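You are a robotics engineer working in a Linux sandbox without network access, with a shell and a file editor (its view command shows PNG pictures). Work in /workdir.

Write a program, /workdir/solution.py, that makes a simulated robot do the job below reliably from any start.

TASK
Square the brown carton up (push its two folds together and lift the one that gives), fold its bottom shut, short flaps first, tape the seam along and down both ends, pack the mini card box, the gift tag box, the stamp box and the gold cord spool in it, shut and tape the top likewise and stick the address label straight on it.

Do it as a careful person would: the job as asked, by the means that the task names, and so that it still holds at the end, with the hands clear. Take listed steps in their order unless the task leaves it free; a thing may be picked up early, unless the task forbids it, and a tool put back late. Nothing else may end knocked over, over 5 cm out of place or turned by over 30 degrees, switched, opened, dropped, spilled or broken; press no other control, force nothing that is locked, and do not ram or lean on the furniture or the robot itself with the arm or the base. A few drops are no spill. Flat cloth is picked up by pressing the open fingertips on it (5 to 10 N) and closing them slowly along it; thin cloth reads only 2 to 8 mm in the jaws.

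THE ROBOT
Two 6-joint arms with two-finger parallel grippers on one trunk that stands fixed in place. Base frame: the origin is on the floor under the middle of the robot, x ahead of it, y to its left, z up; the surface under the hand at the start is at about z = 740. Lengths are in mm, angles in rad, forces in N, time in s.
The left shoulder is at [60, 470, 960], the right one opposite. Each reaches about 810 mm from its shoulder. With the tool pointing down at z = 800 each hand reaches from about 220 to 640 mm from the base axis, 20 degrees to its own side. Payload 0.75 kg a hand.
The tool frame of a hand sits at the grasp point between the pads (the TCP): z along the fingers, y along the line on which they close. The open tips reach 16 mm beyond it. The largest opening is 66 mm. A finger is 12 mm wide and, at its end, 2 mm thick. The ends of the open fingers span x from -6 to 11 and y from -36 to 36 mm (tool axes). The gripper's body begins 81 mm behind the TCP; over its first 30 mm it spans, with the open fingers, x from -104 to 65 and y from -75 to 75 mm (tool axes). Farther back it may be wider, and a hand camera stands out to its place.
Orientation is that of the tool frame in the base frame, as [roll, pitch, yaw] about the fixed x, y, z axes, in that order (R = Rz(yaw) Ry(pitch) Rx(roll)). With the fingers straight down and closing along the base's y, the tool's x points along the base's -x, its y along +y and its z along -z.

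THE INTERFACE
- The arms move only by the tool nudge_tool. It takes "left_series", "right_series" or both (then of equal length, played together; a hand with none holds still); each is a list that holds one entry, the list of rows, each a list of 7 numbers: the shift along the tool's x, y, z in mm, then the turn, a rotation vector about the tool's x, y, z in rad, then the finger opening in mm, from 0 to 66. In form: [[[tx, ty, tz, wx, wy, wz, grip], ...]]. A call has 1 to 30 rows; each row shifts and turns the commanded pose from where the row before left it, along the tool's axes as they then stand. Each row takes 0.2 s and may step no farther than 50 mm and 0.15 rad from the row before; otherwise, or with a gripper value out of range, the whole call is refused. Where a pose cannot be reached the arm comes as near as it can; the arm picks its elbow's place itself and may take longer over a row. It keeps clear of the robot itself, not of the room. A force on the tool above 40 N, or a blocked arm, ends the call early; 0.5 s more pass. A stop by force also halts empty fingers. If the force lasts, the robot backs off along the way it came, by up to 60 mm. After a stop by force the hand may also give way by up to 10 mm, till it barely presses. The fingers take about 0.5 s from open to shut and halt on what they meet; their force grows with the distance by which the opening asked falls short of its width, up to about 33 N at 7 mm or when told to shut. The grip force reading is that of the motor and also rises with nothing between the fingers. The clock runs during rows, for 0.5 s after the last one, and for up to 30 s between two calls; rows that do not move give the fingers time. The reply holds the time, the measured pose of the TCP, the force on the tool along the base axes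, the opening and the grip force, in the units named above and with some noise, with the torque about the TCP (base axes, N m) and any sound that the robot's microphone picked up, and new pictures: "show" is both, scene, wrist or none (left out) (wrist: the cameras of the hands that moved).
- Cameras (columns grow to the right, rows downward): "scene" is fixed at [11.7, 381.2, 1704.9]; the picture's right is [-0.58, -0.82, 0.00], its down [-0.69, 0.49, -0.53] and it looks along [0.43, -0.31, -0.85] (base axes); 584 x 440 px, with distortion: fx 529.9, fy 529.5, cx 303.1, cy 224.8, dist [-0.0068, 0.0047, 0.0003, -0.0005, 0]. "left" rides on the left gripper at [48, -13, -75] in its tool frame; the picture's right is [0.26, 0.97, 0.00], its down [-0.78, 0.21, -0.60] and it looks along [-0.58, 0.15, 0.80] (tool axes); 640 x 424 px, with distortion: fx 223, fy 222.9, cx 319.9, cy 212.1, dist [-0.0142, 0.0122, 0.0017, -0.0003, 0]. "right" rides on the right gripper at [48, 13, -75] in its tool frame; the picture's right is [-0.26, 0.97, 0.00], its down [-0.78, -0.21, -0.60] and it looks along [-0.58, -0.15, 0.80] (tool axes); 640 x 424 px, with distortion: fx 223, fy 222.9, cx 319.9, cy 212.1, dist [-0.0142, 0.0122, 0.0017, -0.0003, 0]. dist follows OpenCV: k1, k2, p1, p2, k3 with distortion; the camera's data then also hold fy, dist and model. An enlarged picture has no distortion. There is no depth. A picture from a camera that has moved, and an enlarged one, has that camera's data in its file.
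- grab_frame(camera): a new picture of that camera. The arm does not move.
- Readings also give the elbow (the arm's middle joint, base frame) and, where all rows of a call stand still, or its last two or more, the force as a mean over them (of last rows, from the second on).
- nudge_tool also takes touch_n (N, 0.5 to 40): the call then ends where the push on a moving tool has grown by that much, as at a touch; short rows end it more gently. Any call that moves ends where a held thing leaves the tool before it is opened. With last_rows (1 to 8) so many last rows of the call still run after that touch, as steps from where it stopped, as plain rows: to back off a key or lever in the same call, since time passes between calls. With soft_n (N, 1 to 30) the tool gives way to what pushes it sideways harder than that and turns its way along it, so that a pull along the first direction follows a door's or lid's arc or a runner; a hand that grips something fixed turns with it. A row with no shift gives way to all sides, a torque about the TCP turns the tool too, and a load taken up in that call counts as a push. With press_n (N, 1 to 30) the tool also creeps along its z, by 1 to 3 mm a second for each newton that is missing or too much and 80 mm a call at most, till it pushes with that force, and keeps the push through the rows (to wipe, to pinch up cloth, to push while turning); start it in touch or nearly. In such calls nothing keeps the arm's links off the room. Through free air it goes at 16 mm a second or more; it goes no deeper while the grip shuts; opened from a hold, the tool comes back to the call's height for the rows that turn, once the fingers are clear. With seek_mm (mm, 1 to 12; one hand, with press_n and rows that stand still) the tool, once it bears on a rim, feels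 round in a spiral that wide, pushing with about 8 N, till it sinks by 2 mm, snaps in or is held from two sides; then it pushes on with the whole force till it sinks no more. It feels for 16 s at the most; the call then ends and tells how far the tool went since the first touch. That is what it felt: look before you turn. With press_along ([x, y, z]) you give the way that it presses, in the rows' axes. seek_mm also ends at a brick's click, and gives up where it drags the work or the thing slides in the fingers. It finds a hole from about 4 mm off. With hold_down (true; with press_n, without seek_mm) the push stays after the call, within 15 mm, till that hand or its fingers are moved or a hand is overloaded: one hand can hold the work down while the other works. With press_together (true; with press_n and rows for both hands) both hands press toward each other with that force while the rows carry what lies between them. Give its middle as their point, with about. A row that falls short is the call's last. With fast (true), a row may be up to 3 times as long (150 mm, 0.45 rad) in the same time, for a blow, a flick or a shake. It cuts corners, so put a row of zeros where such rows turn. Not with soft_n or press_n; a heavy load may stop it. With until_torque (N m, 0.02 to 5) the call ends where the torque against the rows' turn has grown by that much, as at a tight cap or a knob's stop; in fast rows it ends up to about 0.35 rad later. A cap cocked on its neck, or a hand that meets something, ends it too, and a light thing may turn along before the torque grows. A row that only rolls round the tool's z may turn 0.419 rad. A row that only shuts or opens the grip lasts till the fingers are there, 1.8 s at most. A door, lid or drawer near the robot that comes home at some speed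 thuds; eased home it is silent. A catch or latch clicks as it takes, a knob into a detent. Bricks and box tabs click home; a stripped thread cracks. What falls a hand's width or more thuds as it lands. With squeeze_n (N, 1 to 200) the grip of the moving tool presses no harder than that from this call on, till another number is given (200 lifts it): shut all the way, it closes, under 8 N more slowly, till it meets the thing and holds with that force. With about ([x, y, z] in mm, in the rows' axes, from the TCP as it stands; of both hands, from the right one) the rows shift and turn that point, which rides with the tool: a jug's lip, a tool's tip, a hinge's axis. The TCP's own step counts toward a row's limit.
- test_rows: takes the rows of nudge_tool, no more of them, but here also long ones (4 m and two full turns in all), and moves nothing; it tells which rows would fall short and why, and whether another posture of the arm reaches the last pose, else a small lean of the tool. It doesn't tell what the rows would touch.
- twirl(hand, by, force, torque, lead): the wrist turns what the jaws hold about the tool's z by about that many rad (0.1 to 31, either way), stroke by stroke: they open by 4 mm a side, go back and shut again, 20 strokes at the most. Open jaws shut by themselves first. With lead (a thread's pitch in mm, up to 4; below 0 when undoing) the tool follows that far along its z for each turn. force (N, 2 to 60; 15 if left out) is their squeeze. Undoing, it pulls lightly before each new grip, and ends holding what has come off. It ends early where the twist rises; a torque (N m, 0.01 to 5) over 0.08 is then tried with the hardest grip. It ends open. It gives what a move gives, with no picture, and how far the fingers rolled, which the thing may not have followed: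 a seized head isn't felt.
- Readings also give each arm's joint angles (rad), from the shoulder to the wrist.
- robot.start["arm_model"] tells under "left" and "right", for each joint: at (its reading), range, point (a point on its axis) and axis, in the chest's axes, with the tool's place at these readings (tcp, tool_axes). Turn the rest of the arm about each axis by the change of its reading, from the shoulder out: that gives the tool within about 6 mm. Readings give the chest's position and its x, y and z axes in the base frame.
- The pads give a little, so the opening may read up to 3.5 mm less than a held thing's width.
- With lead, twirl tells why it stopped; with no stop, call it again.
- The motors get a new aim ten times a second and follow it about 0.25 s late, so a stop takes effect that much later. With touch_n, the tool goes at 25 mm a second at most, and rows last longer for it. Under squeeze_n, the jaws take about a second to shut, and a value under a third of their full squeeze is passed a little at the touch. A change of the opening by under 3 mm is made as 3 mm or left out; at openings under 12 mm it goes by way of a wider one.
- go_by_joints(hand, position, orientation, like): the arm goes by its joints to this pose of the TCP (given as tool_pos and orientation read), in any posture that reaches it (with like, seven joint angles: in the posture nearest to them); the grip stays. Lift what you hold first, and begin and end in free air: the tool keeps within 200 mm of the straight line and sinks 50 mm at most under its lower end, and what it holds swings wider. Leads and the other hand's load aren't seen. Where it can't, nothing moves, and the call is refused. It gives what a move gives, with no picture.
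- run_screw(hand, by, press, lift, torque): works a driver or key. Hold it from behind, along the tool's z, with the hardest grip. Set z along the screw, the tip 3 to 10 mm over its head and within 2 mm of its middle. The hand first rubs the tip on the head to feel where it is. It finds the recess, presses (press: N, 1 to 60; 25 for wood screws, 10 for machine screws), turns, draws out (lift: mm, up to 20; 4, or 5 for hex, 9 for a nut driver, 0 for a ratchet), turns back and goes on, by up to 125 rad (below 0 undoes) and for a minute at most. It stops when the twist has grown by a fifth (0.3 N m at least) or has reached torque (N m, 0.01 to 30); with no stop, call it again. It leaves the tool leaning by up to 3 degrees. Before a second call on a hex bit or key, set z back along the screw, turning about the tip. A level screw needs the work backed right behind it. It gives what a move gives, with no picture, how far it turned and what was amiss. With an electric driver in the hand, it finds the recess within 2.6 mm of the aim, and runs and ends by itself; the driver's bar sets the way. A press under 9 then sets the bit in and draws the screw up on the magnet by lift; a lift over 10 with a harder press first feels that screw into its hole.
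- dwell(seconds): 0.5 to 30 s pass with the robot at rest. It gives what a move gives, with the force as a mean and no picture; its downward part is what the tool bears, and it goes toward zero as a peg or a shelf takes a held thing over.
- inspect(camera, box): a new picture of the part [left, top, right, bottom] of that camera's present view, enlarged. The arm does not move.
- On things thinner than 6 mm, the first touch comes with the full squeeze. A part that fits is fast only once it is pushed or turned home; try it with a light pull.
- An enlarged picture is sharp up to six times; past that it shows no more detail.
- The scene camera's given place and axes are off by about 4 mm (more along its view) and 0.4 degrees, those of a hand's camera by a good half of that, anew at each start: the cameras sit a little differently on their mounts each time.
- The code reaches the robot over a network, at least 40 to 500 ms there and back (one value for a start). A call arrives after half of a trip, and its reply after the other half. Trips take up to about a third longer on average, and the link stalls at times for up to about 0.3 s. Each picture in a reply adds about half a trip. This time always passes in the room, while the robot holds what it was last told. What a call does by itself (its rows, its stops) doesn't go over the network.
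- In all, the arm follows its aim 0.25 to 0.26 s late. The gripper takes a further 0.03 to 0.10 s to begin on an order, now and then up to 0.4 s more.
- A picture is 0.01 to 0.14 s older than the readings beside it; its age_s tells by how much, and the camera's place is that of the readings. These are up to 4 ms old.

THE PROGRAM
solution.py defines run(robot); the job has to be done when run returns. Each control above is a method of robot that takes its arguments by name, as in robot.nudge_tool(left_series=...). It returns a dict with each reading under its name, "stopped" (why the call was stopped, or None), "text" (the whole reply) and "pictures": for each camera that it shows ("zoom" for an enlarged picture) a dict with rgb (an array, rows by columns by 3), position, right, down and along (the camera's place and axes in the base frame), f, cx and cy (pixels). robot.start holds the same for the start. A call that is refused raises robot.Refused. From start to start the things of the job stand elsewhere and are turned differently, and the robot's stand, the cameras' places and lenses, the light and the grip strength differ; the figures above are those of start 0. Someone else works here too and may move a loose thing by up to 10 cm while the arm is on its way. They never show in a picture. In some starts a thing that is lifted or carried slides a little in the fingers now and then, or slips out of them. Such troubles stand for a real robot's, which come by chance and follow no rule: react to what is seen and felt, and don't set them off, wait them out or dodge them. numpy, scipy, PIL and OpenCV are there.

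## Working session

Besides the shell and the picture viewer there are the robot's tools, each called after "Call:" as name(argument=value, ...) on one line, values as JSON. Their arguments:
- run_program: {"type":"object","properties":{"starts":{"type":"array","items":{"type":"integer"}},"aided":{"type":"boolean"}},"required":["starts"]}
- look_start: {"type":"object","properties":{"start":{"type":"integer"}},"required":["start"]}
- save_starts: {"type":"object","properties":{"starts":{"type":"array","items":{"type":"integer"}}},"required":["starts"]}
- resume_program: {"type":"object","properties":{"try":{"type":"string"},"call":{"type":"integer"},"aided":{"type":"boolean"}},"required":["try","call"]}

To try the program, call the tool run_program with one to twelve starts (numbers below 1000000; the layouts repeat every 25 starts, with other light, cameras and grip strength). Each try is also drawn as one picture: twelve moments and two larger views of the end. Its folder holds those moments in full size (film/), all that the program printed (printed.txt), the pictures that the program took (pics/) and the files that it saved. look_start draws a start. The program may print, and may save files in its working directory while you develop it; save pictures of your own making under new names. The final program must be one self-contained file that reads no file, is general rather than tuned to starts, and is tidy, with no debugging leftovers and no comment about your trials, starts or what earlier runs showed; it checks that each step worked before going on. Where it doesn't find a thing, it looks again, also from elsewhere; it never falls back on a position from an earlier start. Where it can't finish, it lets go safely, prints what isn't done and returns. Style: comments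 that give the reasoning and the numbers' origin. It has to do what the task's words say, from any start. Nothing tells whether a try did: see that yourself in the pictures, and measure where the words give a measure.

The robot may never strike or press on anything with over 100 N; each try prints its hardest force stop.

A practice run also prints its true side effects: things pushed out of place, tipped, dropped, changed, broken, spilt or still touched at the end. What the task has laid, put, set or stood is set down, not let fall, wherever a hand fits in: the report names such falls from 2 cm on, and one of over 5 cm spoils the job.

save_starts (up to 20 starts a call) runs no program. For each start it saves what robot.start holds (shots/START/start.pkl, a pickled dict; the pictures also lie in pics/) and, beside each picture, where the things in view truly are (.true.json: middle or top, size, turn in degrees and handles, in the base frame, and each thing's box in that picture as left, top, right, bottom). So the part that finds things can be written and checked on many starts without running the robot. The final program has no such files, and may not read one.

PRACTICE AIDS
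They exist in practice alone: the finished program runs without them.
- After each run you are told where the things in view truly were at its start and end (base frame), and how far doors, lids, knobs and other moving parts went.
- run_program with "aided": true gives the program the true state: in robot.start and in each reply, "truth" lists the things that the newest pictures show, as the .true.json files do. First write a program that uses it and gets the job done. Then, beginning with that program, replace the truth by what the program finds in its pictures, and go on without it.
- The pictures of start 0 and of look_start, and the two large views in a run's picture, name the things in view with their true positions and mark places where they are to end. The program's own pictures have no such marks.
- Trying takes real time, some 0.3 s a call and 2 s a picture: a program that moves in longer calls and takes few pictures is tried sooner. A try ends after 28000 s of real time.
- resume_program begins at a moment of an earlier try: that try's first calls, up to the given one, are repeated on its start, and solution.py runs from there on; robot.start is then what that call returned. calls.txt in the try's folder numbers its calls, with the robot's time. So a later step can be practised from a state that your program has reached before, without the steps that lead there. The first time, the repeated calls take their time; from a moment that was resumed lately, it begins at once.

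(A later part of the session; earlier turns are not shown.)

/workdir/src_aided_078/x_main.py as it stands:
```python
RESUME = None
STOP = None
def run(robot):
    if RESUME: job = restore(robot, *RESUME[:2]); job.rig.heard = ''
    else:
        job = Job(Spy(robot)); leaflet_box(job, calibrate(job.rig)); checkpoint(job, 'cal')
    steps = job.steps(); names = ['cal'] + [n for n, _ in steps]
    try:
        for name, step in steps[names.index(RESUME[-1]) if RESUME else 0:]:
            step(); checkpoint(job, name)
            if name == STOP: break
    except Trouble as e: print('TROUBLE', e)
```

```bash
cd /workdir && cat src/g_see.py
```

```text
# ---------------------------------------------------------------------------
# Seeing. The carton has nearly the table's colour, so things are measured by their edges: a model of boxes
# and cylinders is moved till its visible edges lie on edges in the pictures.
# ---------------------------------------------------------------------------
FOUND, GONE = 0.48, 0.33      # shares of a model's edges on edges of the picture: a true match has about 0.7, chance 0.2
TURNS = 12      # directions into which edges are sorted
# Bounds on log(red / green) and on log(blue / green). The cameras' colour casts shift these by less than 0.1.
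COLOURS = {"blue": (-9, -0.1, 0.2, 9), "green": (-9, -0.35, -9, -0.15), "red": (0.6, 9, -0.4, 9), "amber": (0.26, 0.7, -9, -0.52),
           "brown": (0.08, 0.36, -0.6, -0.17), "grey": (-0.22, 0.14, -0.16, 0.2), "white": (-0.2, 0.2, -0.17, 0.2), "dark": (-0.25, 0.16, -0.16, 0.25)}


def stroke(angle, reach):
    """Filter that averages along a line."""
    v, u = np.mgrid[-reach:reach + 1, -reach:reach + 1]
    weight = np.maximum(0, 1 - np.abs(v * np.cos(angle) - u * np.sin(angle))) * (np.hypot(u, v) <= reach + 0.3)
    return (weight / weight.sum()).astype(np.float32)


def find_edges(rgb):
    """For each direction across an edge, the pixels on such edges. Wood grain and shadows are soft and are left out."""
    tone = cv2.GaussianBlur(np.sqrt(rgb.astype(np.float32) + 60), (0, 0), 0.7)
    tone -= cv2.GaussianBlur(tone, (0, 0), 2.2)
    du, dv = (cv2.Sobel(tone, -1, *order, scale=1 / 8) for order in ((1, 0), (0, 1)))
    angles = np.arange(TURNS) * np.pi / TURNS
    slopes = []
    for a in angles:
        slope = cv2.filter2D(cv2.addWeighted(du, np.cos(a), dv, np.sin(a), 0), -1, stroke(a + np.pi / 2, 5))
        slopes.append(cv2.sqrt(cv2.transform(slope * slope, np.ones((1, 3)))))
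    steepest = np.max(slopes, 0)
    floor = np.maximum(np.maximum(0.7 * steepest, 0.45 * cv2.dilate(steepest, np.ones((7, 7)))), 2.2 * np.median(steepest[::4, ::4]))
    return [(slope >= cv2.dilate(slope, (stroke(a, 2) > 0.08).astype(np.uint8))) & (slope > floor) for a, slope in zip(angles, slopes)]


class Sight:
    """A view made ready for fitting: how far each pixel is from an edge of each direction, and what the arms hide."""

    def __init__(self, view, arms):
        self.view = view
        self.apart = np.vstack([cv2.distanceTransform(np.uint8(~e), cv2.DIST_L2, cv2.DIST_MASK_PRECISE) for e in find_edges(view.rgb)]) ** 2
        self.depth = np.full(view.rgb.shape[:2], 1e4, np.float32)
        balls = np.vstack([np.c_[at(inv(view.T), middles[0]), radii] for middles, radii, _ in (arm_balls(arm, arm.q, arm.width, False) for arm in arms)])
        for x, y, z, radius in balls[np.argsort(-balls[:, 2])]:
            if z > radius + 10:
                spot = view.f * np.array([x, y]) / z + view.centre
                cv2.circle(self.depth, tuple(map(int, spot)), int(view.f * (1.15 * radius + 2) / z), z, -1)
        self.depth[:4] = self.depth[-4:] = self.depth[:, :4] = self.depth[:, -4:] = 0
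        self.tone = np.log(cv2.GaussianBlur(view.rgb, (0, 0), 1.0).astype(np.float32) + 8)
        self.wood = np.median(np.r_[self.tone[self.coloured(self.tone, "brown"), 1], np.log(130)])

    def coloured(self, tone, colour):
        red, blue = tone[..., 0] - tone[..., 1], tone[..., 2] - tone[..., 1]
        a, b, c, d = COLOURS[colour]
        like = (red > a) & (red < b) & (blue > c) & (blue < d)
        return like & ((tone[..., 1] > self.wood - 0.1) == (colour == "white")) if colour in ("white", "dark") else like

    def tones(self, P):
        return sample(self.tone, self.view.project(P))

    def shows(self, P):
        """Whether points are in the picture and not behind an arm."""
        return sample(self.depth, self.view.project(P)) > np.abs((P - self.view.eye) @ self.view.T[:3, 2])

    def normals(self, P, along):
        step = self.view.project(P + along) - self.view.project(P)
        angle = np.arctan2(step[:, 0], -step[:, 1])
        return np.c_[np.cos(angle), np.sin(angle)], np.round(angle / np.pi * TURNS) % TURNS

    def misses(self, P, normal, turn):
        """How far (mm) the points are from the nearest edge of their direction: across their own edge, and in all."""
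        view = self.view
        uv = np.clip(view.project(P), 2, view.size - 3)
        uv[..., 1] += turn * view.size[1]
        before, behind = sample(self.apart, uv - normal), sample(self.apart, uv + normal)
        scale = np.maximum((P - view.eye) @ view.T[:3, 2], 1) / view.f
        return (before - behind) / 4 * scale, np.sqrt(np.maximum((before + behind) / 2 - 1.5, 0)) * scale


def solid_edges(half, eye, step):
    """Points on the edges of a box, or on the rims and the outline of a cylinder, and their directions."""
    def spaced(reach):
        count = int(2 * reach / step + 0.5)
        return (np.arange(count) + 0.5) * 2 * reach / max(count, 1) - reach

    if len(half) == 3:
        rows = [(np.roll([s, a * half[k - 2], b * half[k - 1]], k), np.eye(3)[k]) for k in range(3) for a in (-1, 1) for b in (-1, 1) for s in spaced(half[k])]
    else:
        radius, height = half
        grazing = np.arccos(min(1.0, radius / np.hypot(*eye[:2])))
        rows = [(radius * level(a) + z * Z, level(a + np.pi / 2)) for a in spaced(np.pi * radius) / radius for z in (-height, height)]
        rows += [(radius * level(heading(eye) + a) + z * Z, Z) for a in (-grazing, grazing) for z in spaced(height)]
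    return np.reshape(rows, (-1, 2, 3)).transpose(1, 0, 2)


def unhidden(P, eye, solids):
    """Whether the eye sees the points past the solids, which count as 0.4 mm smaller so as not to hide their own edges."""
    free = np.ones(len(P), bool)
    for T, half in solids:
        p, half = at(inv(T), P), np.maximum(half - 0.4, 0.02)
        d = at(inv(T), eye) - p + 1e-6
        flat = slice(0 if len(half) == 3 else -1, None)
        middle, reach = -p[:, flat] / d[:, flat], half[flat] / np.abs(d[:, flat])
        enter, leave = (middle - reach).max(1), (middle + reach).min(1)
        if len(half) == 2:
            square = (d[:, :2] ** 2).sum(1)
            middle = -(p[:, :2] * d[:, :2]).sum(1) / square
            reach = np.sqrt(np.maximum(middle ** 2 - ((p[:, :2] ** 2).sum(1) - half[0] ** 2) / square, 0))
            enter, leave = np.maximum(enter, middle - reach), np.minimum(leave, middle + reach)
        free &= np.maximum(enter, 0) >= np.minimum(leave, 1)
    return free


class Outline:
    """The edges of some solids that one sight shows past the solids in `screens`."""

    def __init__(self, sight, solids, screens, step):
        eye = sight.view.eye
        pieces = [solid_edges(half, at(inv(T), eye), step) for T, half in solids]
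        self.sight, self.owner = sight, np.repeat(np.arange(len(solids)), [piece.shape[1] for piece in pieces])
        self.local, along = np.concatenate(pieces, 1)
        P = self.points(solids)
        along = np.einsum("nij,nj->ni", np.array([T[:3, :3] for T, _ in solids])[self.owner], along)
        seen = unhidden(P, eye, screens) & ((P - eye) @ sight.view.T[:3, 2] > 20)
        # Where one board goes on from another, no edge shows.
        seen &= sum((np.abs(at(inv(T), P)) < half + 0.5).all(1) for T, half in solids if half[0] == BOARD / 2) < 2
        self.owner, self.local, self.P = self.owner[seen], self.local[seen], P[seen]
        self.normal, self.turn = sight.normals(self.P, along[seen])

    def points(self, solids):
        frames = np.array([T for T, _ in solids])[self.owner]
        return np.einsum("nij,nj->ni", frames[:, :3, :3], self.local) + frames[:, :3, 3]

    def across(self):
        """The directions in which the points have to move by 1 mm to cross their edges by 1 mm in the picture."""
        view = self.sight.view
        slant = ((view.project(self.P) - view.centre) * self.normal).sum(1) / view.f
        return np.c_[self.normal, -slant] @ view.T[:3, :3].T

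    def hits(self, P=None, within=1.5):
        """For each point, whether it is in view, and how well (0 to 1) it lies on an edge."""
        P = self.P if P is None else P
        shown = self.sight.shows(P)
        return shown, shown * np.exp(-0.5 * (self.sight.misses(P, self.normal, self.turn)[1] / within) ** 2)

    def score(self, P=None, within=1.5):
        """Points on edges, less what chance would give."""
        shown, hit = self.hits(P, within)
        return (hit - (0.17 + 0.04 * within) * shown).sum(-1)


def fit(sights, shape, spread, others, step=6.0, tries=400):
    """The numbers x, each about as large as its spread, for which the solids shape(x) best match the sights.

    Random tries are scored, and the best of them are drawn onto the nearest edges with ever less tolerance. With several
    sights, each may also be shifted by some 2 mm, which is what the calibration leaves.
    Returns x, the score, and the share of the visible edges that were found, which tends to 0.4 where few are in view.
    """
    count, dice = len(spread), np.random.default_rng(0)
    spread = np.r_[spread, np.full(3 * len(sights), 2.0 if len(sights) > 1 else 0.01)]
    x = np.zeros(len(spread))       # in units of the spread
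    for tolerances in ((10, 7, 5, 3.5, 2.5, 2), (4, 2.5, 1.8, 1.5, 1.5)):
        solids = shape((x * spread)[:count])
        nudged = [shape((x * spread)[:count] + 0.01 * change) for change in np.diag(spread[:count])]
        outlines, slopes = [Outline(sight, solids, solids + others, step) for sight in sights], []
        for k, outline in enumerate(outlines):
            slope = np.zeros((len(x),) + outline.P.shape)
            slope[:count] = [(outline.points(some) - outline.P) / 0.01 for some in nudged]
            slope[count + 3 * k:count + 3 * k + 3] = spread[-1] * np.eye(3)[:, None]
            slopes.append(slope)
        base = np.r_[x[:count], 0 * x[count:]]

        def placed(xs):
            return [(outline, outline.P + np.tensordot(xs - base, slope, 1)) for outline, slope in zip(outlines, slopes)]

        def best(xs, number, within):
            return xs[np.argsort(0.5 * (xs ** 2).sum(1) - sum(outline.score(P, within) for outline, P in placed(xs)))[:number]]

        xs = x[None]
        if tries:
            xs = np.vstack([x, best(np.pad(dice.normal(size=(tries, count)), ((0, 0), (0, len(x) - count))), 15, 5.0)])
        J = np.vstack([np.einsum("kni,ni->nk", slope, outline.across()) for outline, slope in zip(outlines, slopes)])
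        for tolerance in tolerances:
            across, apart, shown = np.concatenate([(*o.sight.misses(P, o.normal, o.turn), o.sight.shows(P)) for o, P in placed(xs)], -1)
            weighted = J.T * (shown / (1 + (apart / tolerance) ** 2) ** 2 / tolerance ** 2)[:, None]
            xs = xs + np.linalg.solve(weighted @ J + np.eye(len(x)), weighted @ across[..., None] - xs[..., None])[..., 0]
        x, tries = best(xs, 1, 1.5)[0], 0
    shown, hit = np.concatenate([outline.hits(P) for outline, P in placed(x)], 1)
    return (x * spread)[:count], sum(outline.score(P) for outline, P in placed(x)), (hit.sum() + 4) / (shown.sum() + 10)


def moved(T, x):
    """The frame shifted by x[:3] and turned by x[3:6] (degrees), along and about the base's axes."""
    return pose(T[:3, 3] + x[:3], rot(np.asarray(x[3:6]) * DEG) @ T[:3, :3])


def search(sights, thing, T, reach, step):
    """The two likeliest frames of a thing, of those that are T shifted along the table within the reach, and turned."""
    shifts = np.mgrid[-reach:reach + 1:5.0, -reach:reach + 1:5.0, :1].reshape(3, -1, 1).transpose(1, 2, 0)
    found = []
    for turn in thing.turns:
        F = moved(T, [0, 0, 0, 0, 0, turn])
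        like = np.mean([sight.coloured(sight.tones(at(F, P) + shifts), colour).mean(-1) for sight in sights for colour, P in thing.patches.items()], 0)
        near = like > 0.7 * like.max() - 1e-6
        outlines = [Outline(sight, placed(F, thing.solids), placed(F, thing.solids), step) for sight in sights]
        like = 0.5 * like[near] + 2 * sum(o.score(o.P + shifts[near], 4.0) for o in outlines) / (sum(len(o.P) for o in outlines) + 1)
        found.append((like.max(), shifted(F, shifts[near][like.argmax(), 0])))
    return [F for _, F in sorted(found, key=lambda pair: -pair[0])[:2]]


def colour_share(sights, T, patches, others):
    """The share of each patch that some sight shows in its colour, of what is in view; the mean of these."""
    shares = []
    for colour, points in patches.items():
        P = at(T, points)
        shown = np.array([sight.shows(P) & unhidden(P, sight.view.eye, others) for sight in sights])
        right = shown & [sight.coloured(sight.tones(P), colour) for sight in sights]
        shares += [right.any(0).sum() / shown.any(0).sum()] if shown.any(0).mean() > 0.25 else []
    return np.mean(shares or 0.0)


def match(sights, thing, T, others, reach, step=6.0):
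    """The best frame for a thing that lies level, at T or within the reach of it, and the shares of its edges and of its
    colours that are seen there."""
    fits = []
    for F in [T] + search(sights, thing, T, reach, step * step / 3.5):
        x, score, share = fit(sights, lambda x: placed(moved(F, x), thing.solids), [5, 5, 2, 0.3, 0.3, 4], others, step)
        colours = colour_share(sights, moved(F, x), thing.patches, others)
        fits.append((max(score, 0) * (0.2 + colours) * (1.15 if F is T else 1), moved(F, x), share, colours))
    return max(fits, key=lambda found: found[0])[1:]


def find(*where):
    """As match, but gives just the frame, or None if the thing is not there."""
    F, share, colours = match(*where)
    return F if share > max(FOUND, 1.1 - colours) else None


def fit_carton(sights, guess, others):
    """The carton near the guess, its score and the share of its edges that were found."""
    def refined(carton, tries):
        def varied(x):
            return carton.but(T=moved(carton.T, x), skew=carton.skew + x[6] * DEG, folds=dict(enumerate(carton.folds[0] + x[7:] * DEG)))

        spread = [8, 8, 1, 0.2, 0.2, 3] + [0.3] * 5 if carton.skew < 4 * DEG else [8, 8, 3, 1, 1, 3, 4] + [0.3 if carton.taped[0] else 6] * 4
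        x, score, share = fit(sights, lambda x: varied(x).solids(), spread, others, 12.0, tries)
        return varied(x), score, share

    carton, score, share = refined(refined(guess, 400)[0], 200)
    if share < GONE or carton.skew < 45 * DEG or carton.taped[0]:
        return carton, score, share
    # A flap may stand far from where it was expected, so each is tried at all its angles.
    angles = np.arange(-60, 140, 2.5) * DEG
    for wall in (1, 3, 0, 2):
        if wall == 0 and carton.folds[0, [1, 3]].min() > 35 * DEG:
            break       # the long flaps hide the short ones
        screens = others + [carton.plate(i, end=end) for i in range(4) for end in (0, 1) if (i, end) != (wall, 0)] + carton.walls()
        votes = np.zeros(len(angles))
        for sight in sights:
            outline = Outline(sight, [carton.plate(wall, a) for a in angles], screens, 24.0)
            shown, hit = outline.hits(within=2.5)
            votes += np.bincount(outline.owner, hit - 0.3 * shown, len(angles))
        if votes.max() > 4 + votes[np.abs(angles - carton.folds[0, wall]) < 4 * DEG].max(initial=0):
            other = refined(carton.but(folds={wall: angles[votes.argmax()]}), 0)
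            if other[1] > score + 12:
                carton, score, share = other
    return carton, score, share


def carton_tracks(sights, carton):
    """Tracks for the calibration: the middles of the carton's boards, as each single sight shows them."""
    def shape(x):
        return carton.but(T=moved(carton.T, x)).boxes()

    tracks = []
    for k, sight in enumerate(sights):
        x, _, share = fit([sight], shape, [8, 8, 5, 1, 1, 2], [])
        P = np.array([T[:3, 3] for T, _ in shape(x)])
        tracks += [(n, k, *sight.view.project(P[n]), 0.7, carton.boxes()[n][0][2, 3]) for n in np.flatnonzero(sight.shows(P)) if share > FOUND]
    return np.reshape(tracks, (-1, 6))


def search_carton(sights, guesses, others, reach):
    """As fit_carton, for a carton that is shaped like one of the guesses but may stand well off its place. The open tube
    looks alike from both ends, so a later guess has to be clearly better than an earlier one."""
    best = None, 0, 0
    for guess in guesses:
        for F in search(sights, guess.thing(), pose(guess.T[:3, 3]), reach, 40.0):
            best = max(best, fit_carton(sights, guess.carried(F), others), key=lambda found: found[1] * (1.1 if found is best else 1))
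    return best


def tape_gaps(sights, carton, others):
    """At how many of 21 places, along the seam of end 0 and down both walls, the tape is seen to be missing.

    In light and in shade, log(red / blue) is higher by 0.6 or more on the tape than on the board beside it.
    """
    top, end = WALL_HALF[1] + BOARD + 1, LONG / 2 + BOARD + 1
    places = np.array([(x, 0, top) for x in np.linspace(-104, 104, 15)] + [(x, 0, top - down) for x in (-end, end) for down in (12, 22, 32)])
    P = at(carton.T, (places[:, None] + np.outer([-13, 13, -42, 42], Y)).reshape(-1, 3))
    seen, taped = np.zeros((2, len(places)), bool)
    for sight in sights:
        toward = at(inv(carton.T), sight.view.eye) - places
        facing = np.where(places[:, 2] == top, toward[:, 2], toward[:, 0] * np.sign(places[:, 0])) > 0.25 * np.linalg.norm(toward, axis=1)
        shown = facing & (sight.shows(P) & unhidden(P, sight.view.eye, others)).reshape(-1, 4).all(1)
        yellow = (sight.tones(P) @ [1, 0, -1]).reshape(-1, 4)
        seen |= shown
        taped |= shown & (yellow[:, :2].min(1) - yellow[:, 2:].mean(1) > 0.33)
    NOTE("tape", "".join("-.T"[int(a) + int(b)] for a, b in zip(seen, taped)))
    return (seen & ~taped).sum()
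```

```bash
cd /workdir && cat src/f_things.py; cat src/x_truth.py src/x_exp.py src/x_main.py
```

```text
# ---------------------------------------------------------------------------
# The things. Their sizes were measured in enlarged pictures.
# ---------------------------------------------------------------------------
BOARD = 3.5
LONG, SHORT, FLAP = 220.0, 160.0, 80.0
FLAT = 2 * DEG                  # skew of the carton as it comes
WALL_HALF = (47.0, 50.5)        # half height of the short and of the long walls: the long flaps shut over the short ones


class Carton:
    """Four walls round the z axis of the frame T: 0 and 2 are the short ones, at +x and -x, 1 and 3 the long ones.

    skew is the angle between neighbouring walls (90 degrees when square). folds[end, wall] is how far a flap is
    folded in, and taped[end] whether tape lies on that end. End 0 is at +z, and is always the end being worked on.
    """

    def __init__(self, T, skew, folds, taped=(False, False)):
        self.T, self.skew, self.folds, self.taped = T, skew, np.array(folds, float), taped

    def but(self, T=None, skew=None, folds=None, taped=None):
        """A copy with these changes; folds (new angles by wall) and taped are those of end 0."""
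        other = Carton(self.T if T is None else T, self.skew if skew is None else skew, self.folds,
                       self.taped if taped is None else (taped, self.taped[1]))
        for wall, angle in (folds or {}).items():
            other.folds[0, wall] = angle
        return other

    def upended(self):
        """The same carton with its ends' numbers swapped, by half a turn of the frame about x."""
        return Carton(self.T @ pose(R=rx(np.pi)), np.pi - self.skew, self.folds[::-1][:, [0, 3, 2, 1]], self.taped[::-1])

    def sheared(self, skew, held):
        """The carton at another skew, with this wall where it was."""
        other = self.but(skew=skew)
        return other.but(T=self.wall(held) @ inv(other.wall(held)) @ other.T)

    def wall(self, i):
        """Frame in the middle of a wall's board: x points outward, y along the wall."""
        R = rz((self.skew - np.pi / 2, np.pi / 2)[i % 2] + np.pi * (i // 2))
        middle = (LONG / 2 * X, SHORT / 2 * level(self.skew))[i % 2] * (1, -1)[i // 2]
        return self.T @ pose(middle + R[:, 0] * BOARD / 2, R)

    def flap(self, i, angle=None, end=0):
        """Frame in the middle of a flap's fold: x points out of its outer face, z to its free edge."""
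        angle = self.folds[end, i] if angle is None else angle
        return self.wall(i) @ pose(R=rx(np.pi * end)) @ pose(WALL_HALF[i % 2] * Z, ry(-angle))

    def walls(self):
        return [(self.wall(i), np.array([BOARD / 2, (SHORT, LONG)[i % 2] / 2, WALL_HALF[i % 2]])) for i in range(4)]

    def plate(self, i, angle=None, end=0, length=FLAP):
        half = (SHORT, LONG)[i % 2] / 2 - BOARD
        return box(self.flap(i, angle, end), [-BOARD / 2, -half, 0], [BOARD / 2, half, length])

    def boxes(self, stubs=()):
        """Walls and flaps; of the flaps of end 0 that are named in stubs, which a hand works on, only the inner half."""
        return self.walls() + [self.plate(i, None, end, FLAP / (1 + (end == 0 and i in stubs))) for i in range(4) for end in (0, 1)]

    def solids(self):
        """All that shows edges. The tape is 48 mm wide and reaches halfway down the walls."""
        x, z = LONG / 2 + BOARD + 0.3, WALL_HALF[1] + BOARD + 0.3
        return self.boxes() + [box(self.T, [-x, -24, 0], [x, 24, sign * z]) for taped, sign in zip(self.taped, (1, -1)) if taped]

    def thing(self):
        """The carton as a rigid Thing, in a level frame at its middle."""
        solids = placed(pose(-self.T[:3, 3]), self.solids())
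        return Thing(solids, {"brown": np.array([T[:3, 3] for T, _ in solids[:4]])}, solids, self.T[2, 3] - TABLE, ASKEW)

    def carried(self, F):
        """The carton when that level frame has gone to F."""
        return self.but(T=F @ pose(R=self.T[:3, :3]))

    def outline(self):
        return box_corners(self.boxes())

    def middle(self):
        """Middle of gravity."""
        plates = self.boxes()
        return np.average([T[:3, 3] for T, _ in plates], 0, [half.prod() for _, half in plates])

    def floor(self):
        """Frame on the table under the wall that the carton lies on: x along it, y toward the top flaps."""
        return pose([*self.wall(3)[:2, 3], TABLE], rz(heading(self.T[:3, 0])))

    def on_table(self, clear=0.0):
        return self.but(T=shifted(self.T, (TABLE + clear - self.outline()[:, 2].min()) * Z))

    def mishaps(self):
        """What the carton may have become when a step went wrong: sheared, or toppled over one of its sides."""
        sheared = [self.but(skew=skew * DEG) for skew in (2, 14, 28, 44, 60, 76, 92, 108, 124) if not any(self.taped)]
        toppled = [self.but(T=self.T @ pose(R=rot(axis * sign * np.pi / 2))) for axis in np.eye(3) for sign in (1, -1) if abs(self.T[2, :3] @ axis) < 0.5]
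        return [carton.on_table() for carton in sheared + toppled]


def lying_carton(floor, skew, folds=np.zeros((2, 4))):
    """The carton on a long wall, bottom flaps toward the robot."""
    return Carton(floor @ pose(SHORT / 2 * np.array([np.cos(skew), 0, np.sin(skew)]) + BOARD * Z, rx(np.pi / 2)), skew, folds)


# The tape gun's frame: origin in the middle of its roller, x from the handle to the roller, z along the roller,
# upward as it lies on its side.
ROLLER = 11.8
GUN_HEIGHT = 30.0
GUN_ROLL = np.array([-104.5, 58.5, 0])


def gun_balls():
    """As hand_balls, in the gun's frame; the roller itself is left out, since it is meant to touch."""
    rim = [(*(GUN_ROLL + 40 * level(a))[:2], z, 15, 6) for a in np.arange(8) * np.pi / 4 for z in (-15, 14)]
    return np.array(rim + [(x, 31, 0, 19, 8) for x in (-200, -230, -260, -285)] + [(-38, 12, z, 16, 2) for z in (-14, 10)], float)


GUN_TIP = np.array([-182.0, 31, -16])


def gun_grip(tilt):
    """The hand takes the handle just behind the roll, where the weight twists the grip least, leaning forward (degrees)."""
    return tip_pose(GUN_TIP + [0.7 * tilt, 0, 0], axes(ry(-tilt * DEG) @ -Z, y=-Y))


GUN_MIDDLE = np.array([-120.0, 50, 0])
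GUN_HELD = np.array([-182.0, 31, -5])


def gun_pose(roller, elevation, way):
    """The gun upright, with its handle pointing along `way` and raised by the elevation (degrees)."""
    return pose(roller, axes(np.cross(Z, way), x=-np.cos(elevation * DEG) * way - np.sin(elevation * DEG) * Z))


# Size of each of the goods, and its place in the carton: toward the left arm, across and above the floor. They
# are piled up at one end, so that the short flap at the other end has room to be creased.
GOODS = {"mini card box": ((120, 56, 34), (34, 38, 0)), "gift tag box": ((104, 54, 28), (36, -38, 0)),
         "stamp box": ((70, 48, 30), (35, 38, 34)), "gold cord spool": ((46, 46, 34), (35, -38, 28))}
ON_GOODS = 108      # degrees at which the other short flap comes to lie on the pile


def good_balls(size):
    """As hand_balls, in the frame on the middle of a good's foot."""
    r = size[2] / 2
    return np.array([(x * (size[0] / 2 - r + 3), y * (size[1] / 2 - r + 3), r, r, 4) for x in (-1, 0, 1) for y in (-1, 1)])


LABEL = (114.0, 76.0)       # its frame, and the feeder's, lies on the middle of the edge that sticks out, with x along the label
PINCH = np.array([13.0, 0, 0])      # where it is held; some 22 mm of it stick out
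DROOP = 21 * DEG                    # by how much its far end bends down when it is held level


def hanging_label(F, droop):
    """The edges of the label that is pinched in the frame F, bent like a beam under its own weight, and the frame of its free end."""
    edges, length, half = [], (LABEL[0] - PINCH[0]) / 4, LABEL[1] / 2
    for bend in np.diff(1 - (1 - np.array([0, 1, 3, 5, 7]) / 8) ** 3):
        F = F @ pose(R=ry(bend * droop)) @ pose(length * X)
        edges += [box(F, [-length, y, 0], [0, y, 0]) for y in (-half, half)]
    return edges + [box(F, [0, -half, 0], [0, half, 0])], F


# A thing in its own frame: the solids whose edges show, points on it by their colour, the boxes to keep clear of,
# the frame's height above the table, and the turns (degrees) that are tried in a search for it.
Thing = namedtuple("Thing", "solids patches bulk height turns")
ASKEW, ANY_WAY = range(-42, 43, 7), range(0, 180, 10)


def grid(xs, ys, z):
    return np.array([(x, y, z) for x in xs for y in ys], float)


def ring(middle, radius):
    return np.array([middle + radius * level(a) for a in np.arange(10) * np.pi / 5])


def good(name, colour):
    x, y, z = GOODS[name][0]
    body = [box(HERE, [-x / 2, -y / 2, 0], [x / 2, y / 2, z])]
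    return Thing(body, {colour: grid(np.linspace(8 - x / 2, x / 2 - 8, 6), np.linspace(8 - y / 2, y / 2 - 8, 4), z)}, body, 4, ANY_WAY)


SHEET, FEEDER = box(HERE, [0, -LABEL[1] / 2, 0], [LABEL[0], LABEL[1] / 2, 0.3]), box(HERE, [24, -60, -75], [142, 60, 0])
TRAY = box(HERE, [-95, -135, 0], [95, 135, 7])
PAPER = {"white": grid(np.linspace(6, LABEL[0] - 6, 6), (-33, -11, 11, 33), 0)}
THINGS = {
    "mini card box": good("mini card box", "blue"), "gift tag box": good("gift tag box", "green"), "stamp box": good("stamp box", "red"),
    "gold cord spool": good("gold cord spool", "brown")._replace(
        solids=[cylinder(HERE, *sizes) for sizes in ((23, 32, 34), (23, 0, 2), (20, 2, 32), (3.5, 30, 34.2))], turns=[0]),
    "tray": Thing([TRAY], {"grey": np.r_[grid((-84, 84), range(-120, 121, 30), 5), grid(range(-60, 61, 30), (-126, 126), 5)]}, [TRAY], 0, ANY_WAY),
    "tape gun": Thing([cylinder(pose(GUN_ROLL), *sizes) for sizes in ((53.5, -24, 24), (36.5, 20, 25), (14, 20, 28))]
                      + [cylinder(HERE, ROLLER, -25, 25), box(HERE, [-299, 20.5, -15], [-164, 41.5, 13])],
                      {"red": np.r_[ring(GUN_ROLL + 25 * Z, 25), grid(range(-290, -170, 12), [31], 10)], "amber": ring(GUN_ROLL + 24 * Z, 46)},
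                      [box(pose(GUN_ROLL, rz(a * DEG)), [-54, -22, -30], [54, 22, 28]) for a in (0, 45, 90, 135)]
                      + [box(HERE, [-60, -14, -30], [13, 40, 26]), box(HERE, [-302, 19, -19], [-140, 43, 17])], GUN_HEIGHT, ASKEW),
    "label": Thing([SHEET], PAPER, [], 2 * (WALL_HALF[1] + BOARD), ANY_WAY),
    "label feeder": Thing([SHEET, FEEDER], PAPER | {"dark": np.r_[grid(range(45, 136, 18), (-50, 50), 0), grid([130], (-25, 0, 25), 0)]}, [FEEDER], 75, ASKEW)}

WALLS = ('right', 'back', 'left', 'front')
def sym(c, k):
    """the 4 relabelings of a carton (each is its own inverse)"""
    if k & 1: c = c.upended()
    if k & 2: c = Carton(c.T @ pose(R=rz(np.pi)), c.skew, c.folds[:, [2, 3, 0, 1]], c.taped)
    return c
def true_carton(guess, T):
    def res(x, c0):
        c = Carton(c0.T @ pose(x[:3], rot(x[3:6] / 100)), c0.skew + x[6] / 100, c0.folds); r = [x * 0.003]
        for i, w in enumerate(WALLS):
            t = T.get('brown carton' if i == 3 else 'brown carton %s wall' % w)
            if t: r.append(c.wall(i)[:3, 3] - t['centre'])
            if t and 'axis' in t: r.append(30 * np.cross(c.T[:3, 2], t['axis']))
            if t and i in (0, 2): r.append([2 * (c.skew / DEG - t['now'])])
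            if t and i == 1: r.append([2 * (180 - c.skew / DEG - t['now'])])
            for e, n in enumerate(('bottom', 'top')):
                t = T.get('brown carton %s %s flap' % (w, n))
                if t: r += [c.flap(i, end=e)[:3, 3] - t['pivot'], 0.5 * (at(c.flap(i, t['now'] * DEG, e), [0, 0, 40]) - t['centre'])]
        return np.concatenate(r)
    fits = [(least_squares(res, np.zeros(7), args=(sym(guess, k),), method='lm' if len(res(np.zeros(7), guess)) > 7 else 'trf'), k) for k in range(4)]
    f, k = min(fits, key=lambda f: f[0].cost + 1e-3 * (f[0].x ** 2).sum()); c0 = sym(guess, k); x = f.x
    c = Carton(c0.T @ pose(x[:3], rot(x[3:6] / 100)), c0.skew + x[6] / 100, c0.folds, c0.taped); seen = np.zeros((2, 4))
    for i, w in enumerate(WALLS):
        for e, n in enumerate(('bottom', 'top')):
            t = T.get('brown carton %s %s flap' % (w, n))
            if t: c.folds[e, i] = t['now'] * DEG; seen[e, i] = 1
    return sym(c, k), sym(Carton(c.T, c.skew, seen), k).folds, f.cost
def cstr(c, seen=np.ones((2, 4))):
    f = lambda e: ','.join('%d' % round(a / DEG) if s else '?' for a, s in zip(c.folds[e], seen[e]))
    return 'K%s hd %.0f up%s skew %.0f F0[%s] F1[%s]' % (np.round(c.T[:3, 3]), heading(c.T[:3, 0]) / DEG, np.round(c.T[2, :3] / DEG), c.skew / DEG, f(0), f(1))
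def TELL(job, label, guess=None, look=True):
    rig = job.rig
    if look: rig.look('scene')
    c, seen, cost = true_carton(guess or job.carton, rig.robot.fresh)
    s = '%s [%d] %s' % (label, rig.robot.n, cstr(c, seen)) + (' cost %.0f' % cost if cost > 12 else '')
    for h, a in rig.arms.items(): s += ' |%s d%s w%.0f' % (h[0], np.round(a.now[:3, 3] - a.aim[:3, 3]), a.width)
    print(re.sub(r'\.(?=[ \]])', '', re.sub(r' +', ' ', s)).replace('[ ', '[').replace('-0 ', '0 ').replace('-0]', '0]'))
    return c
def NOTE(*a):
    def f(v):
        if isinstance(v, np.ndarray) and v.shape == (3, 3): return 'z%s y%s' % (np.round(v[:, 2], 2), np.round(v[:, 1], 2))
        if isinstance(v, tuple): return '(' + ','.join(f(u) for u in v) + ')'
        return '%.2f' % v if isinstance(v, float) else str(v)
    print('  ', *map(f, a))
def WHY(arm, poses, scenes, width=0.0):
    Q = []
    for T in poses: Q.append(arm.solve(T))
    M, r, w = arm_balls(arm, Q, width); out = []
    for k, (m, q) in enumerate(zip(M, Q)):
        sc = scenes if isinstance(scenes, Obstacles) else scenes[k]
        s = r + w - sc.distance(m); i = s.argmax()
        if s[i] > 1 or strain(arm, q) > 0.3: out.append('#%d short %.0f ball%s at%s strain %.1f%s' % (k, s[i], np.round(at(inv(poses[k]), m[i])).astype(int), np.round(m[i]).astype(int), strain(arm, q), np.round(q / DEG).astype(int)))
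    for o in out[:4]: print('      ', re.sub(' +', ' ', o))
def squeeze(s): return re.sub(r'\.(?=[ \]])', '', re.sub(' +', ' ', s)).replace('[ ', '[').replace('-0 ', '0 ').replace('-0]', '0]')
TRUE = {'tape gun': 'red tape gun', 'label feeder': 'address label', 'label': 'address label', 'tray': 'goods tray'}
def true_frame(n, T):
    t = T.get(TRUE.get(n, n))
    if t: return pose([*t['centre'][:2], TABLE + THINGS[n].height], rz(t['yaw'] * DEG)) @ (pose([139, -50, 0]) if 'gun' in n else pose(R=rz(np.pi / 2)) @ pose(-57 * X) if 'label' in n else HERE)
def instrument():
    def wrap_(name, after=None, before=None):
        f = getattr(Job, name)
        def g(job, *a, **k):
            if before: before(job, *a)
            r = f(job, *a, **k)
            if after: after(job, r, *a)
            return r
        g.__name__ = name; setattr(Job, name, g)
    def record(job, S, *a):
        R = job.rig.robot; R.fresh = dict(R.since); fr = sys._getframe(2); kind = fr.f_code.co_name
        keep('see_%03d' % R.n, dict(kind=kind, views=[x.view for x in S], truth=R.fresh, job=job))
    def carton(job, r, *a):
        R = job.rig.robot; c = job.carton; out = 'carton [%d] %s' % (R.n, cstr(c).split(' F1')[0])
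        if R.fresh:
            t, seen, cost = true_carton(c, R.fresh); e = np.linalg.norm(c.outline() - t.outline(), axis=1).max()
            out += ' err %.0f' % e + (' TRUE ' + cstr(t, seen) if e > 11 else '')
        print(squeeze(out))
    def located(job, r, hand, names, *a):
        out = 'located [%d]' % job.rig.robot.n
        for n in names:
            F, G = job.places[n], true_frame(n, job.rig.robot.fresh); out += ' %s %s %.0f' % (n[:5], np.round(F[:2, 3]), heading(F[:3, 0]) / DEG)
            if G is not None: out += ' e%s' % np.round(F[:3, 3] - G[:3, 3])
        print(squeeze(out))
    def gun(job, r, *a):
        G = inv(job.seam_frame()) @ job.rig.right.now @ inv(job.grip); out = '   roller [%d] %s axis %s w%.0f' % (job.rig.robot.n, np.round(G[:3, 3]), np.round(G[:3, 2] / DEG), job.rig.right.width)
        g = job.rig.robot.fresh.get('red tape gun')
        if g: out += ' err %s' % np.round(at(G, [[-139, 50, -1], [-233, 33, -1]]) - at(inv(job.seam_frame()), [g['centre'], g['handles'][0]])).ravel()
        print(squeeze(out))
    def step(job, r, *a):
        R = job.rig.robot; keep('ck_%03d' % R.n, dict(job=job, n=R.n, truth=R.truth)); print('== %d %s %s' % (R.n, r[0].__name__, ' '.join(map(str, r[1:]))))
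        if STOP and (r[0].__name__, job.carton and job.carton.taped[1]) == STOP: raise Stop
    wrap_('sights', record); wrap_('see_carton', carton); wrap_('seek_carton', carton); wrap_('hold_shut', carton); wrap_('locate', located); wrap_('see_held_gun', gun); wrap_('next_step', step)
class Stop(Exception): pass
def tip(p,z,x=None,y=None): return tip_pose(p,axes(z,x=x,y=y))
def gunpose(p,eps,t=-X):
    a=np.cross(Z,t); return pose(p,axes(a,x=-(np.cos(eps*DEG)*t+np.sin(eps*DEG)*Z)))
def gerr(job):
    rig=job.rig; g=gun_truth(rig); G=rig.right.now@inv(job.grip)
    if g:
        c,h=at(inv(G),g['centre']),at(inv(G),g['handles'][0]); d=c-h
        print('      gun err',np.round(c-[-142,48.5,-1]),'swivel %.1f pry %.1f'%(np.arctan2(d[2],d[0])/DEG,np.arctan2(d[1],d[0])/DEG-10.25),'roller',np.round(G[:3,3]))
def gfix(job,look=False,take=True):
    rig=job.rig
    if look: rig.look('scene')
    g=gun_truth(rig)
    if not g: print('no gun'); return
    H=rig.right.now; P=at(inv(H),[g['centre'],g['handles'][0]]); P0=np.array([[-142,48.5,-1],[-236,33,-1]]); g0=gun_grip(0)
    def f(x):
        G=inv(g0)@pose(x[:3])@turn_about(GUN_HELD,[0,x[3]/100,x[4]/100]); return G
    x=least_squares(lambda x:np.r_[(at(f(x),P0)-P).ravel(),x[:3]*.1],np.zeros(5)).x
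    job.grip=inv(f(x)) if take else job.grip; c=job.carton; far=c.T[:3,0]*np.sign(c.T[0,0]); F=pose(c.T[:3,3],axes(Z,x=far)); G=inv(F)@H@f(x)
    print('      gun t%.0f'%rig.robot.t,np.round(x[:3]),'swivel %.1f pry %.1f'%(-x[3]/100/DEG,x[4]/100/DEG),'roller',np.round(G[:3,3]),'axis',np.round(G[:3,2]/DEG),'elev %.0f'%(np.arctan2(-G[2,0],G[0,0])/DEG),'F',rig.right.force)

def tracer(job, when, snap, step=3):
    """split plays into pieces and call snap() after each while when() holds"""
    rig = job.rig; play = rig.play
    def spy(joints, **o):
        if not when(): return play(joints, **o)
        n = len(next(iter(joints.values())))
        for k in range(0, n, step):
            if not play({h: q[k:k + step] for h, q in joints.items()}, **o): return False
            snap()
        return True
    rig.play = spy
def sheet(ims, cols, size=(320, 240), name='a'):
    ims = [cv2.resize(i, size, interpolation=cv2.INTER_AREA)[..., ::-1] for i in ims]; ims += [ims[0] * 0] * (-len(ims) % cols)
    cv2.imwrite('/workdir/v/%s.png' % name, np.vstack([np.hstack(ims[i:i + cols]) for i in range(0, len(ims), cols)]))
RESUME = None
STOP = None
def run(robot):
    instrument()
    job = restore(robot, *RESUME) if RESUME else Job(Spy(robot))
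    try: job.work()
    except Stop: pass
```

```bash
cd /workdir && cat src/x_dev.py; cat src/e_plan.py; cat lq.sh; cat q4.py
```

```text
import re, pickle, os, sys, json, traceback, time as _time
np.set_printoptions(linewidth=200, suppress=True, precision=2)
_dbg = []
def DEBUG(d): _dbg.append(d)
class Spy:
    """Counts calls and keeps the newest truth."""
    def __init__(self, robot, n=0):
        self._r, self.n, self.start, self.Refused, self.truth, self.log = robot, n, robot.start, robot.Refused, {}, []
        self.since = {}; self._take(robot.start)
    def _take(self, r):
        self.last = r
        if 'time_s' in r: self.t = r['time_s']
        if r.get('pictures'):
            self.fresh = {t['name']: t for t in r.get('truth') or []}
            self.truth.update(self.fresh); self.since.update(self.fresh)
        else: self.since = {}
    def __getattr__(self, name):
        f = getattr(self._r, name)
        def g(**kw):
            r = f(**kw); self.n += 1; self._take(r)
            extra = [l for l in r['text'].split('\n') if not re.fullmatch(r'stops so far: \d+, the hardest at \d+ N', l) and not l.startswith(('left_', 'right_', 'time_s', 'chest', 'left joints', 'right joints'))]
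            if name == 'nudge_tool' and extra: print('   [call %d] %s' % (self.n, ' | '.join(extra)[:300]))
            return r
        return g
def dump(obj):
    if isinstance(obj, (Rig, Arm, Chain, View)) or type(obj).__name__ in ('Job', 'Carton', 'Gun'):
        return ('#obj', type(obj).__name__, {k: dump(v) for k, v in obj.__dict__.items() if k not in ('robot', 'left', 'right') and not callable(v)})
    if type(obj).__name__ == 'Held': return ('#held', obj.arm.name) + tuple(obj[1:])
    if isinstance(obj, dict): return {k: dump(v) for k, v in obj.items()}
    if isinstance(obj, (list, tuple)): return type(obj)(dump(v) for v in obj)
    return obj
def undump(d):
    if isinstance(d, tuple) and len(d) == 3 and isinstance(d[0], str) and d[0] == '#obj':
        o = object.__new__(globals()[d[1]]); o.__dict__.update(undump(d[2]))
        if d[1] == 'Job' and getattr(o, 'held', None): o.held = Held(o.rig.arms[o.held[1]], *o.held[2:])
        if d[1] == 'Carton': o.__dict__.setdefault('taped', (False, bool(o.folds[1, 1] > 1)))
        if d[1] == 'Rig': o.left, o.right = o.arms['left'], o.arms['right']
        return o
    if isinstance(d, dict): return {k: undump(v) for k, v in d.items()}
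    if isinstance(d, (list, tuple)): return type(d)(undump(v) for v in d)
    return d

def checkpoint(job, name):
    """Save the state so that a later run can resume here."""
    n = job.rig.robot.n
    pickle.dump(dump(dict(job=job, n=n, truth=job.rig.robot.truth)), open('ck_%s.pkl' % name, 'wb'))
    print('== checkpoint %s at call %d, t=%.1f' % (name, n, job.rig.robot.t))
def restore(robot, run, name):
    d = undump(pickle.load(open('/workdir/runs/%s/%s.pkl' % (run, ('ck_%03d' if os.path.exists('/workdir/runs/%s/ck_%03d.pkl' % (run, name)) else 'see_%03d') % name), 'rb'))); d.setdefault('n', name)
    job = d['job']; job.rig.robot = Spy(robot, d['n']); job.rig.robot.truth = d['truth'] | job.rig.robot.truth
    for h, a in job.rig.arms.items():
        was = a.read_q; a.read(robot.start)
        if np.abs(was - a.read_q).max() > 0.01: print('!! resume mismatch', h, was, a.read_q)
    return job
def keep(name, obj): pickle.dump(dump(obj), open(name + '.pkl', 'wb'))
def tell(rig, label='', look=True):
    """Print the carton's true state."""
    if look: rig.look('scene')
    T = rig.robot.fresh; s = label + ' [%d]' % rig.robot.n
    if 'brown carton' in T: c = T['brown carton']; s += ' C %s yaw %s tilt %s' % (c['centre'], c['yaw'], c['tilt'])
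    if 'brown carton inside' in T: s += ' in %s' % T['brown carton inside']['top']
    for n, t in sorted(T.items()):
        if 'now' in t and abs(t['now']) > 0.5 and n not in ('brown carton back wall',): s += ' %s=%d' % (''.join(w[0] if w not in ('back',) else 'K' for w in n.split()[2:]), t['now'])
    for h, a in rig.arms.items(): s += ' |%s d%s F%s w%.0f' % (h[0], np.round(a.now[:3, 3] - a.aim[:3, 3]), np.round(a.force), a.width)
    print(s)
def gun_truth(rig):
    t = rig.robot.fresh.get('red tape gun'); return t and {k: t[k] for k in ('centre', 'yaw', 'tilt', 'handles') if k in t}

import builtins
def print(*a, **k):
    if os.path.basename(sys.argv[0]).startswith('robot_link') or 'robot_link' in str(sys.modules.get('__main__')):
        with open('log.txt', 'a') as f: builtins.print(*a, **k, file=f)
        if not str(a[0] if a else '').startswith(('Trouble', 'Not done', 'The ')): return
    builtins.print(*a, **k)

# ---------------------------------------------------------------------------
# Keeping clear. An arm is covered by balls, everything else by boxes (pose, half size).
# ---------------------------------------------------------------------------
TIP = 16.0      # the fingertips reach this far beyond the TCP


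def tip_pose(point, R):
    """Tool pose that has the middle of its fingertips at this point."""
    return pose(np.asarray(point, float) - TIP * R[:, 2], R)


def box(T, low, high):
    """The box between two corners given in the frame T."""
    low, high = np.array(low, float), np.array(high, float)
    return T @ pose((low + high) / 2), np.abs(high - low) / 2


def cylinder(T, radius, low, high):
    """As box, round the z axis of T; its half size has only two numbers."""
    return T @ pose((low + high) / 2 * Z), np.array([radius, (high - low) / 2])


def placed(T, solids):
    return [(T @ F, half) for F, half in solids]


def box_corners(boxes):
    signs = np.array([[i, j, k] for i in (-1, 1) for j in (-1, 1) for k in (-1, 1)])
    return np.concatenate([at(T, signs * half) for T, half in boxes])


def hand_balls(width, side):
    """Rows of x, y, z, radius (tool frame) and the clearance wanted, which is least near the fingertips."""
    balls = [(2, j * width / 2, TIP - 3, 6, -12) for j in (-1, 1)]      # the tips themselves are meant to touch
    for back in (9, 16, 25, 36, 50, 66, 82):
        # Seen in the hand cameras: a finger widens and thickens by 0.39 mm for each mm behind its tip.
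        wide, thick = min(4 + 0.39 * back, 28), min(2 + 0.39 * back, 26)
        balls += [(i * (wide - thick / 2), j * (width + thick) / 2, TIP - back, thick / 2, 0.12 * (back - 9))
                  for i in (-1, 0, 1) for j in (-1, 1)]
    balls += [(x, y, -86, 14, 10) for x in (-8, 8) for y in (-62, -40, -14, 14, 40, 62)]               # rail
    balls += [(x, y, -78, 5, 10) for x in (-16, 16) for y in (-71, 71)]
    balls += [(56, -13 * side, -81, 15, 10), (35, -13 * side, -95, 14, 10)]                            # camera
    balls += [(x, y, z, 20, 10) for x in (-50, -74, -98) for y in (-9, 9) for z in (-108, -132)]       # bracket
    balls += [(0, 0, -120, 28, 12), (0, 0, -160, 38, 12), (0, 0, -200, 44, 12)]                        # wrist
    return np.array(balls, float)


def arm_balls(arm, Q, width=None, laden=True):
    """Middles (postures x balls x 3), radii and wanted clearances of an arm and of what it carries."""
    chain, Q = arm.chain, np.atleast_2d(Q)
    hand = hand_balls(arm.grip if width is None else width, chain.side)
    if laden and arm.carried is not None:
        hand = np.vstack([hand, arm.carried])
    upper = Rotation.from_euler("ZY", np.c_[Q[:, 0], Q[:, 1] + chain.crook]).as_matrix()
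    fore = Rotation.from_euler("ZY", np.c_[Q[:, 0], Q[:, 1] + Q[:, 2]]).as_matrix()
    R = fore @ Rotation.from_euler("ZYZ", Q[:, 3:]).as_matrix()
    elbow = chain.shoulder + chain.upper * upper[:, :, 2]
    wrist = elbow + chain.fore * fore[:, :, 2]
    share = np.linspace(0, 0.84, 6)[None, :, None]
    middles = np.concatenate([wrist[:, None] + (hand[:, :3] + chain.hand * Z) @ R.transpose(0, 2, 1),
                              elbow[:, None] + share * (wrist - elbow)[:, None]], 1)
    return middles, np.r_[hand[:, 3], [42.0] * 6], np.r_[hand[:, 4], [15.0] * 6]


class Obstacles:
    def __init__(self, boxes, other=None):
        """other: the balls of the other arm, as arm_balls gives them for one posture."""
        self.frames = np.array([inv(T)[:3] for T, _ in boxes])
        self.halves = np.array([half for _, half in boxes])
        self.other = other

    def beside(self, other):
        both = copy.copy(self)
        both.other = other
        return both

    def distance(self, P):
        """From each point to the nearest obstacle; below zero inside one."""
        local = (P @ self.frames[:, :, :3].reshape(-1, 3).T).reshape(P.shape[:-1] + (-1, 3)) + self.frames[:, :, 3]
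        beyond = np.abs(local) - self.halves
        d = (np.linalg.norm(np.maximum(beyond, 0), axis=-1) + np.minimum(beyond.max(-1), 0)).min(-1)
        if self.other is not None:
            middles, radii, _ = self.other
            apart = cdist(P.reshape(-1, 3), middles[0]) - radii - 12     # the robot keeps a margin to itself
            d = np.minimum(d, apart.min(-1).reshape(d.shape))
        return d

    def crowding(self, balls):
        """For each posture, by how much (mm) the arm comes nearer than it should."""
        middles, radii, wanted = balls
        return (radii + wanted - self.distance(middles)).max(-1)


def leans(z, spread, step=10):
    """Directions up to `spread` degrees from z, each with a cost that is 1 at 30 degrees."""
    R = axes(z, x=[0.3, 0.1, 1])
    return [((tilt / 30) ** 2, R @ rz(a) @ ry(tilt * DEG) @ Z) for tilt in np.arange(0, spread + 1, step)
            for a in np.linspace(0, 2 * np.pi, max(1, round(360 * np.sin(tilt * DEG) / step)), endpoint=False)]


def stances(z, spread, closing=None, step=10):
    """Tool rotations that lean from z, with costs; they close as nearly as can be along `closing`, or any way."""
    if closing is not None:
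        return [(cost, axes(d, y=s * np.asarray(closing))) for cost, d in leans(z, spread, step) for s in (1, -1)]
    return [(cost, axes(d, x=[0.3, 0.1, 1]) @ rz(a * DEG)) for cost, d in leans(z, spread, step) for a in range(0, 360, 30)]


def strain(arm, q):
    """Cost of a posture near a joint stop, near the stretched arm or with the wrist straight."""
    chain = arm.chain
    room = min(chain.room(q), chain.room(q - arm.offset), abs(q[4]) - 8 * DEG) / DEG
    spare = (chain.upper + chain.fore) * (1 - np.cos((q[2] - chain.crook) / 2))       # mm of reach that are left
    return 100.0 if room < 4 or spare < 12 else max(0.0, 18 - room, (32 - spare) * 0.8) ** 2 / 150


def choose(arm, options, path, scenes, width=None, limit=12.0, steady=True):
    """The best of the options (cost, choice): path(choice) gives tool poses, each to keep clear of its scene.

    Returns the cost and the choice; 3 mm of missing clearance cost as much as a lean of 30 degrees.
    """
    best, chosen, known = limit, None, {}

    def rate(k, T):
        key = (k, T.round(3).tobytes())      # many options share their first or their last pose
        if key not in known:
            q = arm.solve(T)
            cost = strain(arm, q)
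            if cost < best:
                scene = scenes if isinstance(scenes, Obstacles) else scenes[k]
                cost += max(0.0, scene.crowding(arm_balls(arm, q, width))[0]) / 3
            known[key] = cost, q
        return known[key]

    for cost, choice in sorted(options, key=lambda option: option[0]):
        if cost >= best:
            break
        poses, worst, Q = path(choice), 0.0, {}
        for k in [0, len(poses) - 1] + list(range(1, len(poses) - 1)):
            extra, Q[k] = rate(k, poses[k])
            worst = max(worst, extra)
            if cost + worst >= best:
                break
        else:
            steps = np.abs(np.diff([Q[k] for k in sorted(Q)], axis=0))
            cost += worst + 0.03 * np.abs(Q[0] - arm.aim_q).sum() + 0.1 * steps.sum() + 100 * (steady and (steps > 1.2).any())
            if cost < best:
                best, chosen = cost, choice
    return best, chosen


def choose_both(arms, tasks, scenes, width=None, limit=12.0):
    """As choose, for two arms that move together; tasks has options and path by hand. Each has first pick once."""
    best, chosen = 2 * limit, None
    for first, second in (HANDS, HANDS[::-1]):
        cost, choice = choose(arms[first], *tasks[first], scenes, width, min(limit, best))
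        if choice is None:
            break
        shared = [scene.beside(arm_balls(arms[first], arms[first].solve(T), width)) for scene, T in zip(scenes, tasks[first][1](choice))]
        more, other = choose(arms[second], *tasks[second], shared, width, min(limit, best - cost))
        if other is not None:
            best, chosen = cost + more, {first: choice, second: other}
    return best, chosen


def route(arm, goal, scene):
    """Postures through which the arm gets to the goal. Each of its balls keeps 15 mm more than wanted (20 mm at least),
    except near the ends, where it may be as close as it is there."""
    start = arm.aim_q
    ends, radii, wanted = arm_balls(arm, [start, goal])
    spare = scene.distance(ends) - radii - 2

    def free(a, b):
        middles = arm_balls(arm, np.linspace(a, b, int(np.abs(a - b).max() / 0.035) + 3))[0]
        needed = (spare + 0.06 * np.linalg.norm(middles[:, None] - ends, axis=-1)).min(1)
        return bool((scene.distance(middles) - radii >= np.minimum(np.maximum(wanted + 15, 20), needed)).all())

    def length(*postures):
        return sum(np.linalg.norm((a - b) * [1, 1, 1, 0.4, 0.4, 0.3]) for a, b in zip(postures, postures[1:]))

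    if free(start, goal):
        return [goal]
    dice = np.random.default_rng(0)
    for scatter in (0.25, 0.5):
        # Ways round lie mostly above the straight way, where shoulder and elbow are drawn up.
        stops = start + dice.uniform(-0.1, 1.1, (120, 1)) * (goal - start) + scatter * dice.normal([0, -0.7, -0.4, 0, 0, 0], 1, (120, 6))
        stops = sorted((q for q in stops if arm.chain.room(q) > 0.1 and q[4] * np.sign(goal[4]) > 0.25), key=lambda q: length(start, q, goal))
        outs, ins = [], []
        for q in stops:
            out, home = free(start, q), free(q, goal)
            if out and home:
                return [q, goal]
            outs += [q] * out
            ins += [q] * home
        for a, b in sorted(((a, b) for a in outs for b in ins), key=lambda pair: length(start, *pair, goal))[:60]:
            if free(a, b):
                return [a, b, goal]
    raise Trouble("the %s arm finds no free way" % arm.name)
# lq.sh run_start [from call] [to call] [width]
d=$(ls -d runs/$(echo $1 | sed 's/_/_start/')); awk -v a=${2:-0} -v b=${3:-9999} '/^== /{n=$2} n>=a && n<=b' $d/log.txt | grep -v 'pick \|  plan \|^  *#\|slide\|swing\| short \|^ *fit \|held gun\|^stopped' | awk '/unmoved/ && $3+0>0.55 && /carton/ {next} {print}' | sed 's/  */ /g; s/F1\[[^]]*\]//; s/up\[[^]]*\]//; s/\[call \([0-9]*\)\] heard:/\1/' | cut -c1-${4:-130} | awk '/^ [0-9]+ /{printf "%s;", $0; next} {print}'
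exec(open('/workdir/pl.py').read())
for a in sys.argv[1:]:
    d=rec(a); j=d['job']; t,seen,_=true_carton(j.carton,d['truth']); S=j.seam_frame()
    o=a+' '+cstr(t,seen).split(' F1')[0]
    for h,arm in j.rig.arms.items(): o+=' |%s tip%s d%s F%s q%s'%(h[0],np.round(at(inv(S)@arm.now,TIP*Z)),np.round((arm.now[:3,3]-arm.aim[:3,3])@S[:3,:3]),np.round(arm.force@S[:3,:3]),np.round(arm.q/DEG))
    print(squeeze(o))
```

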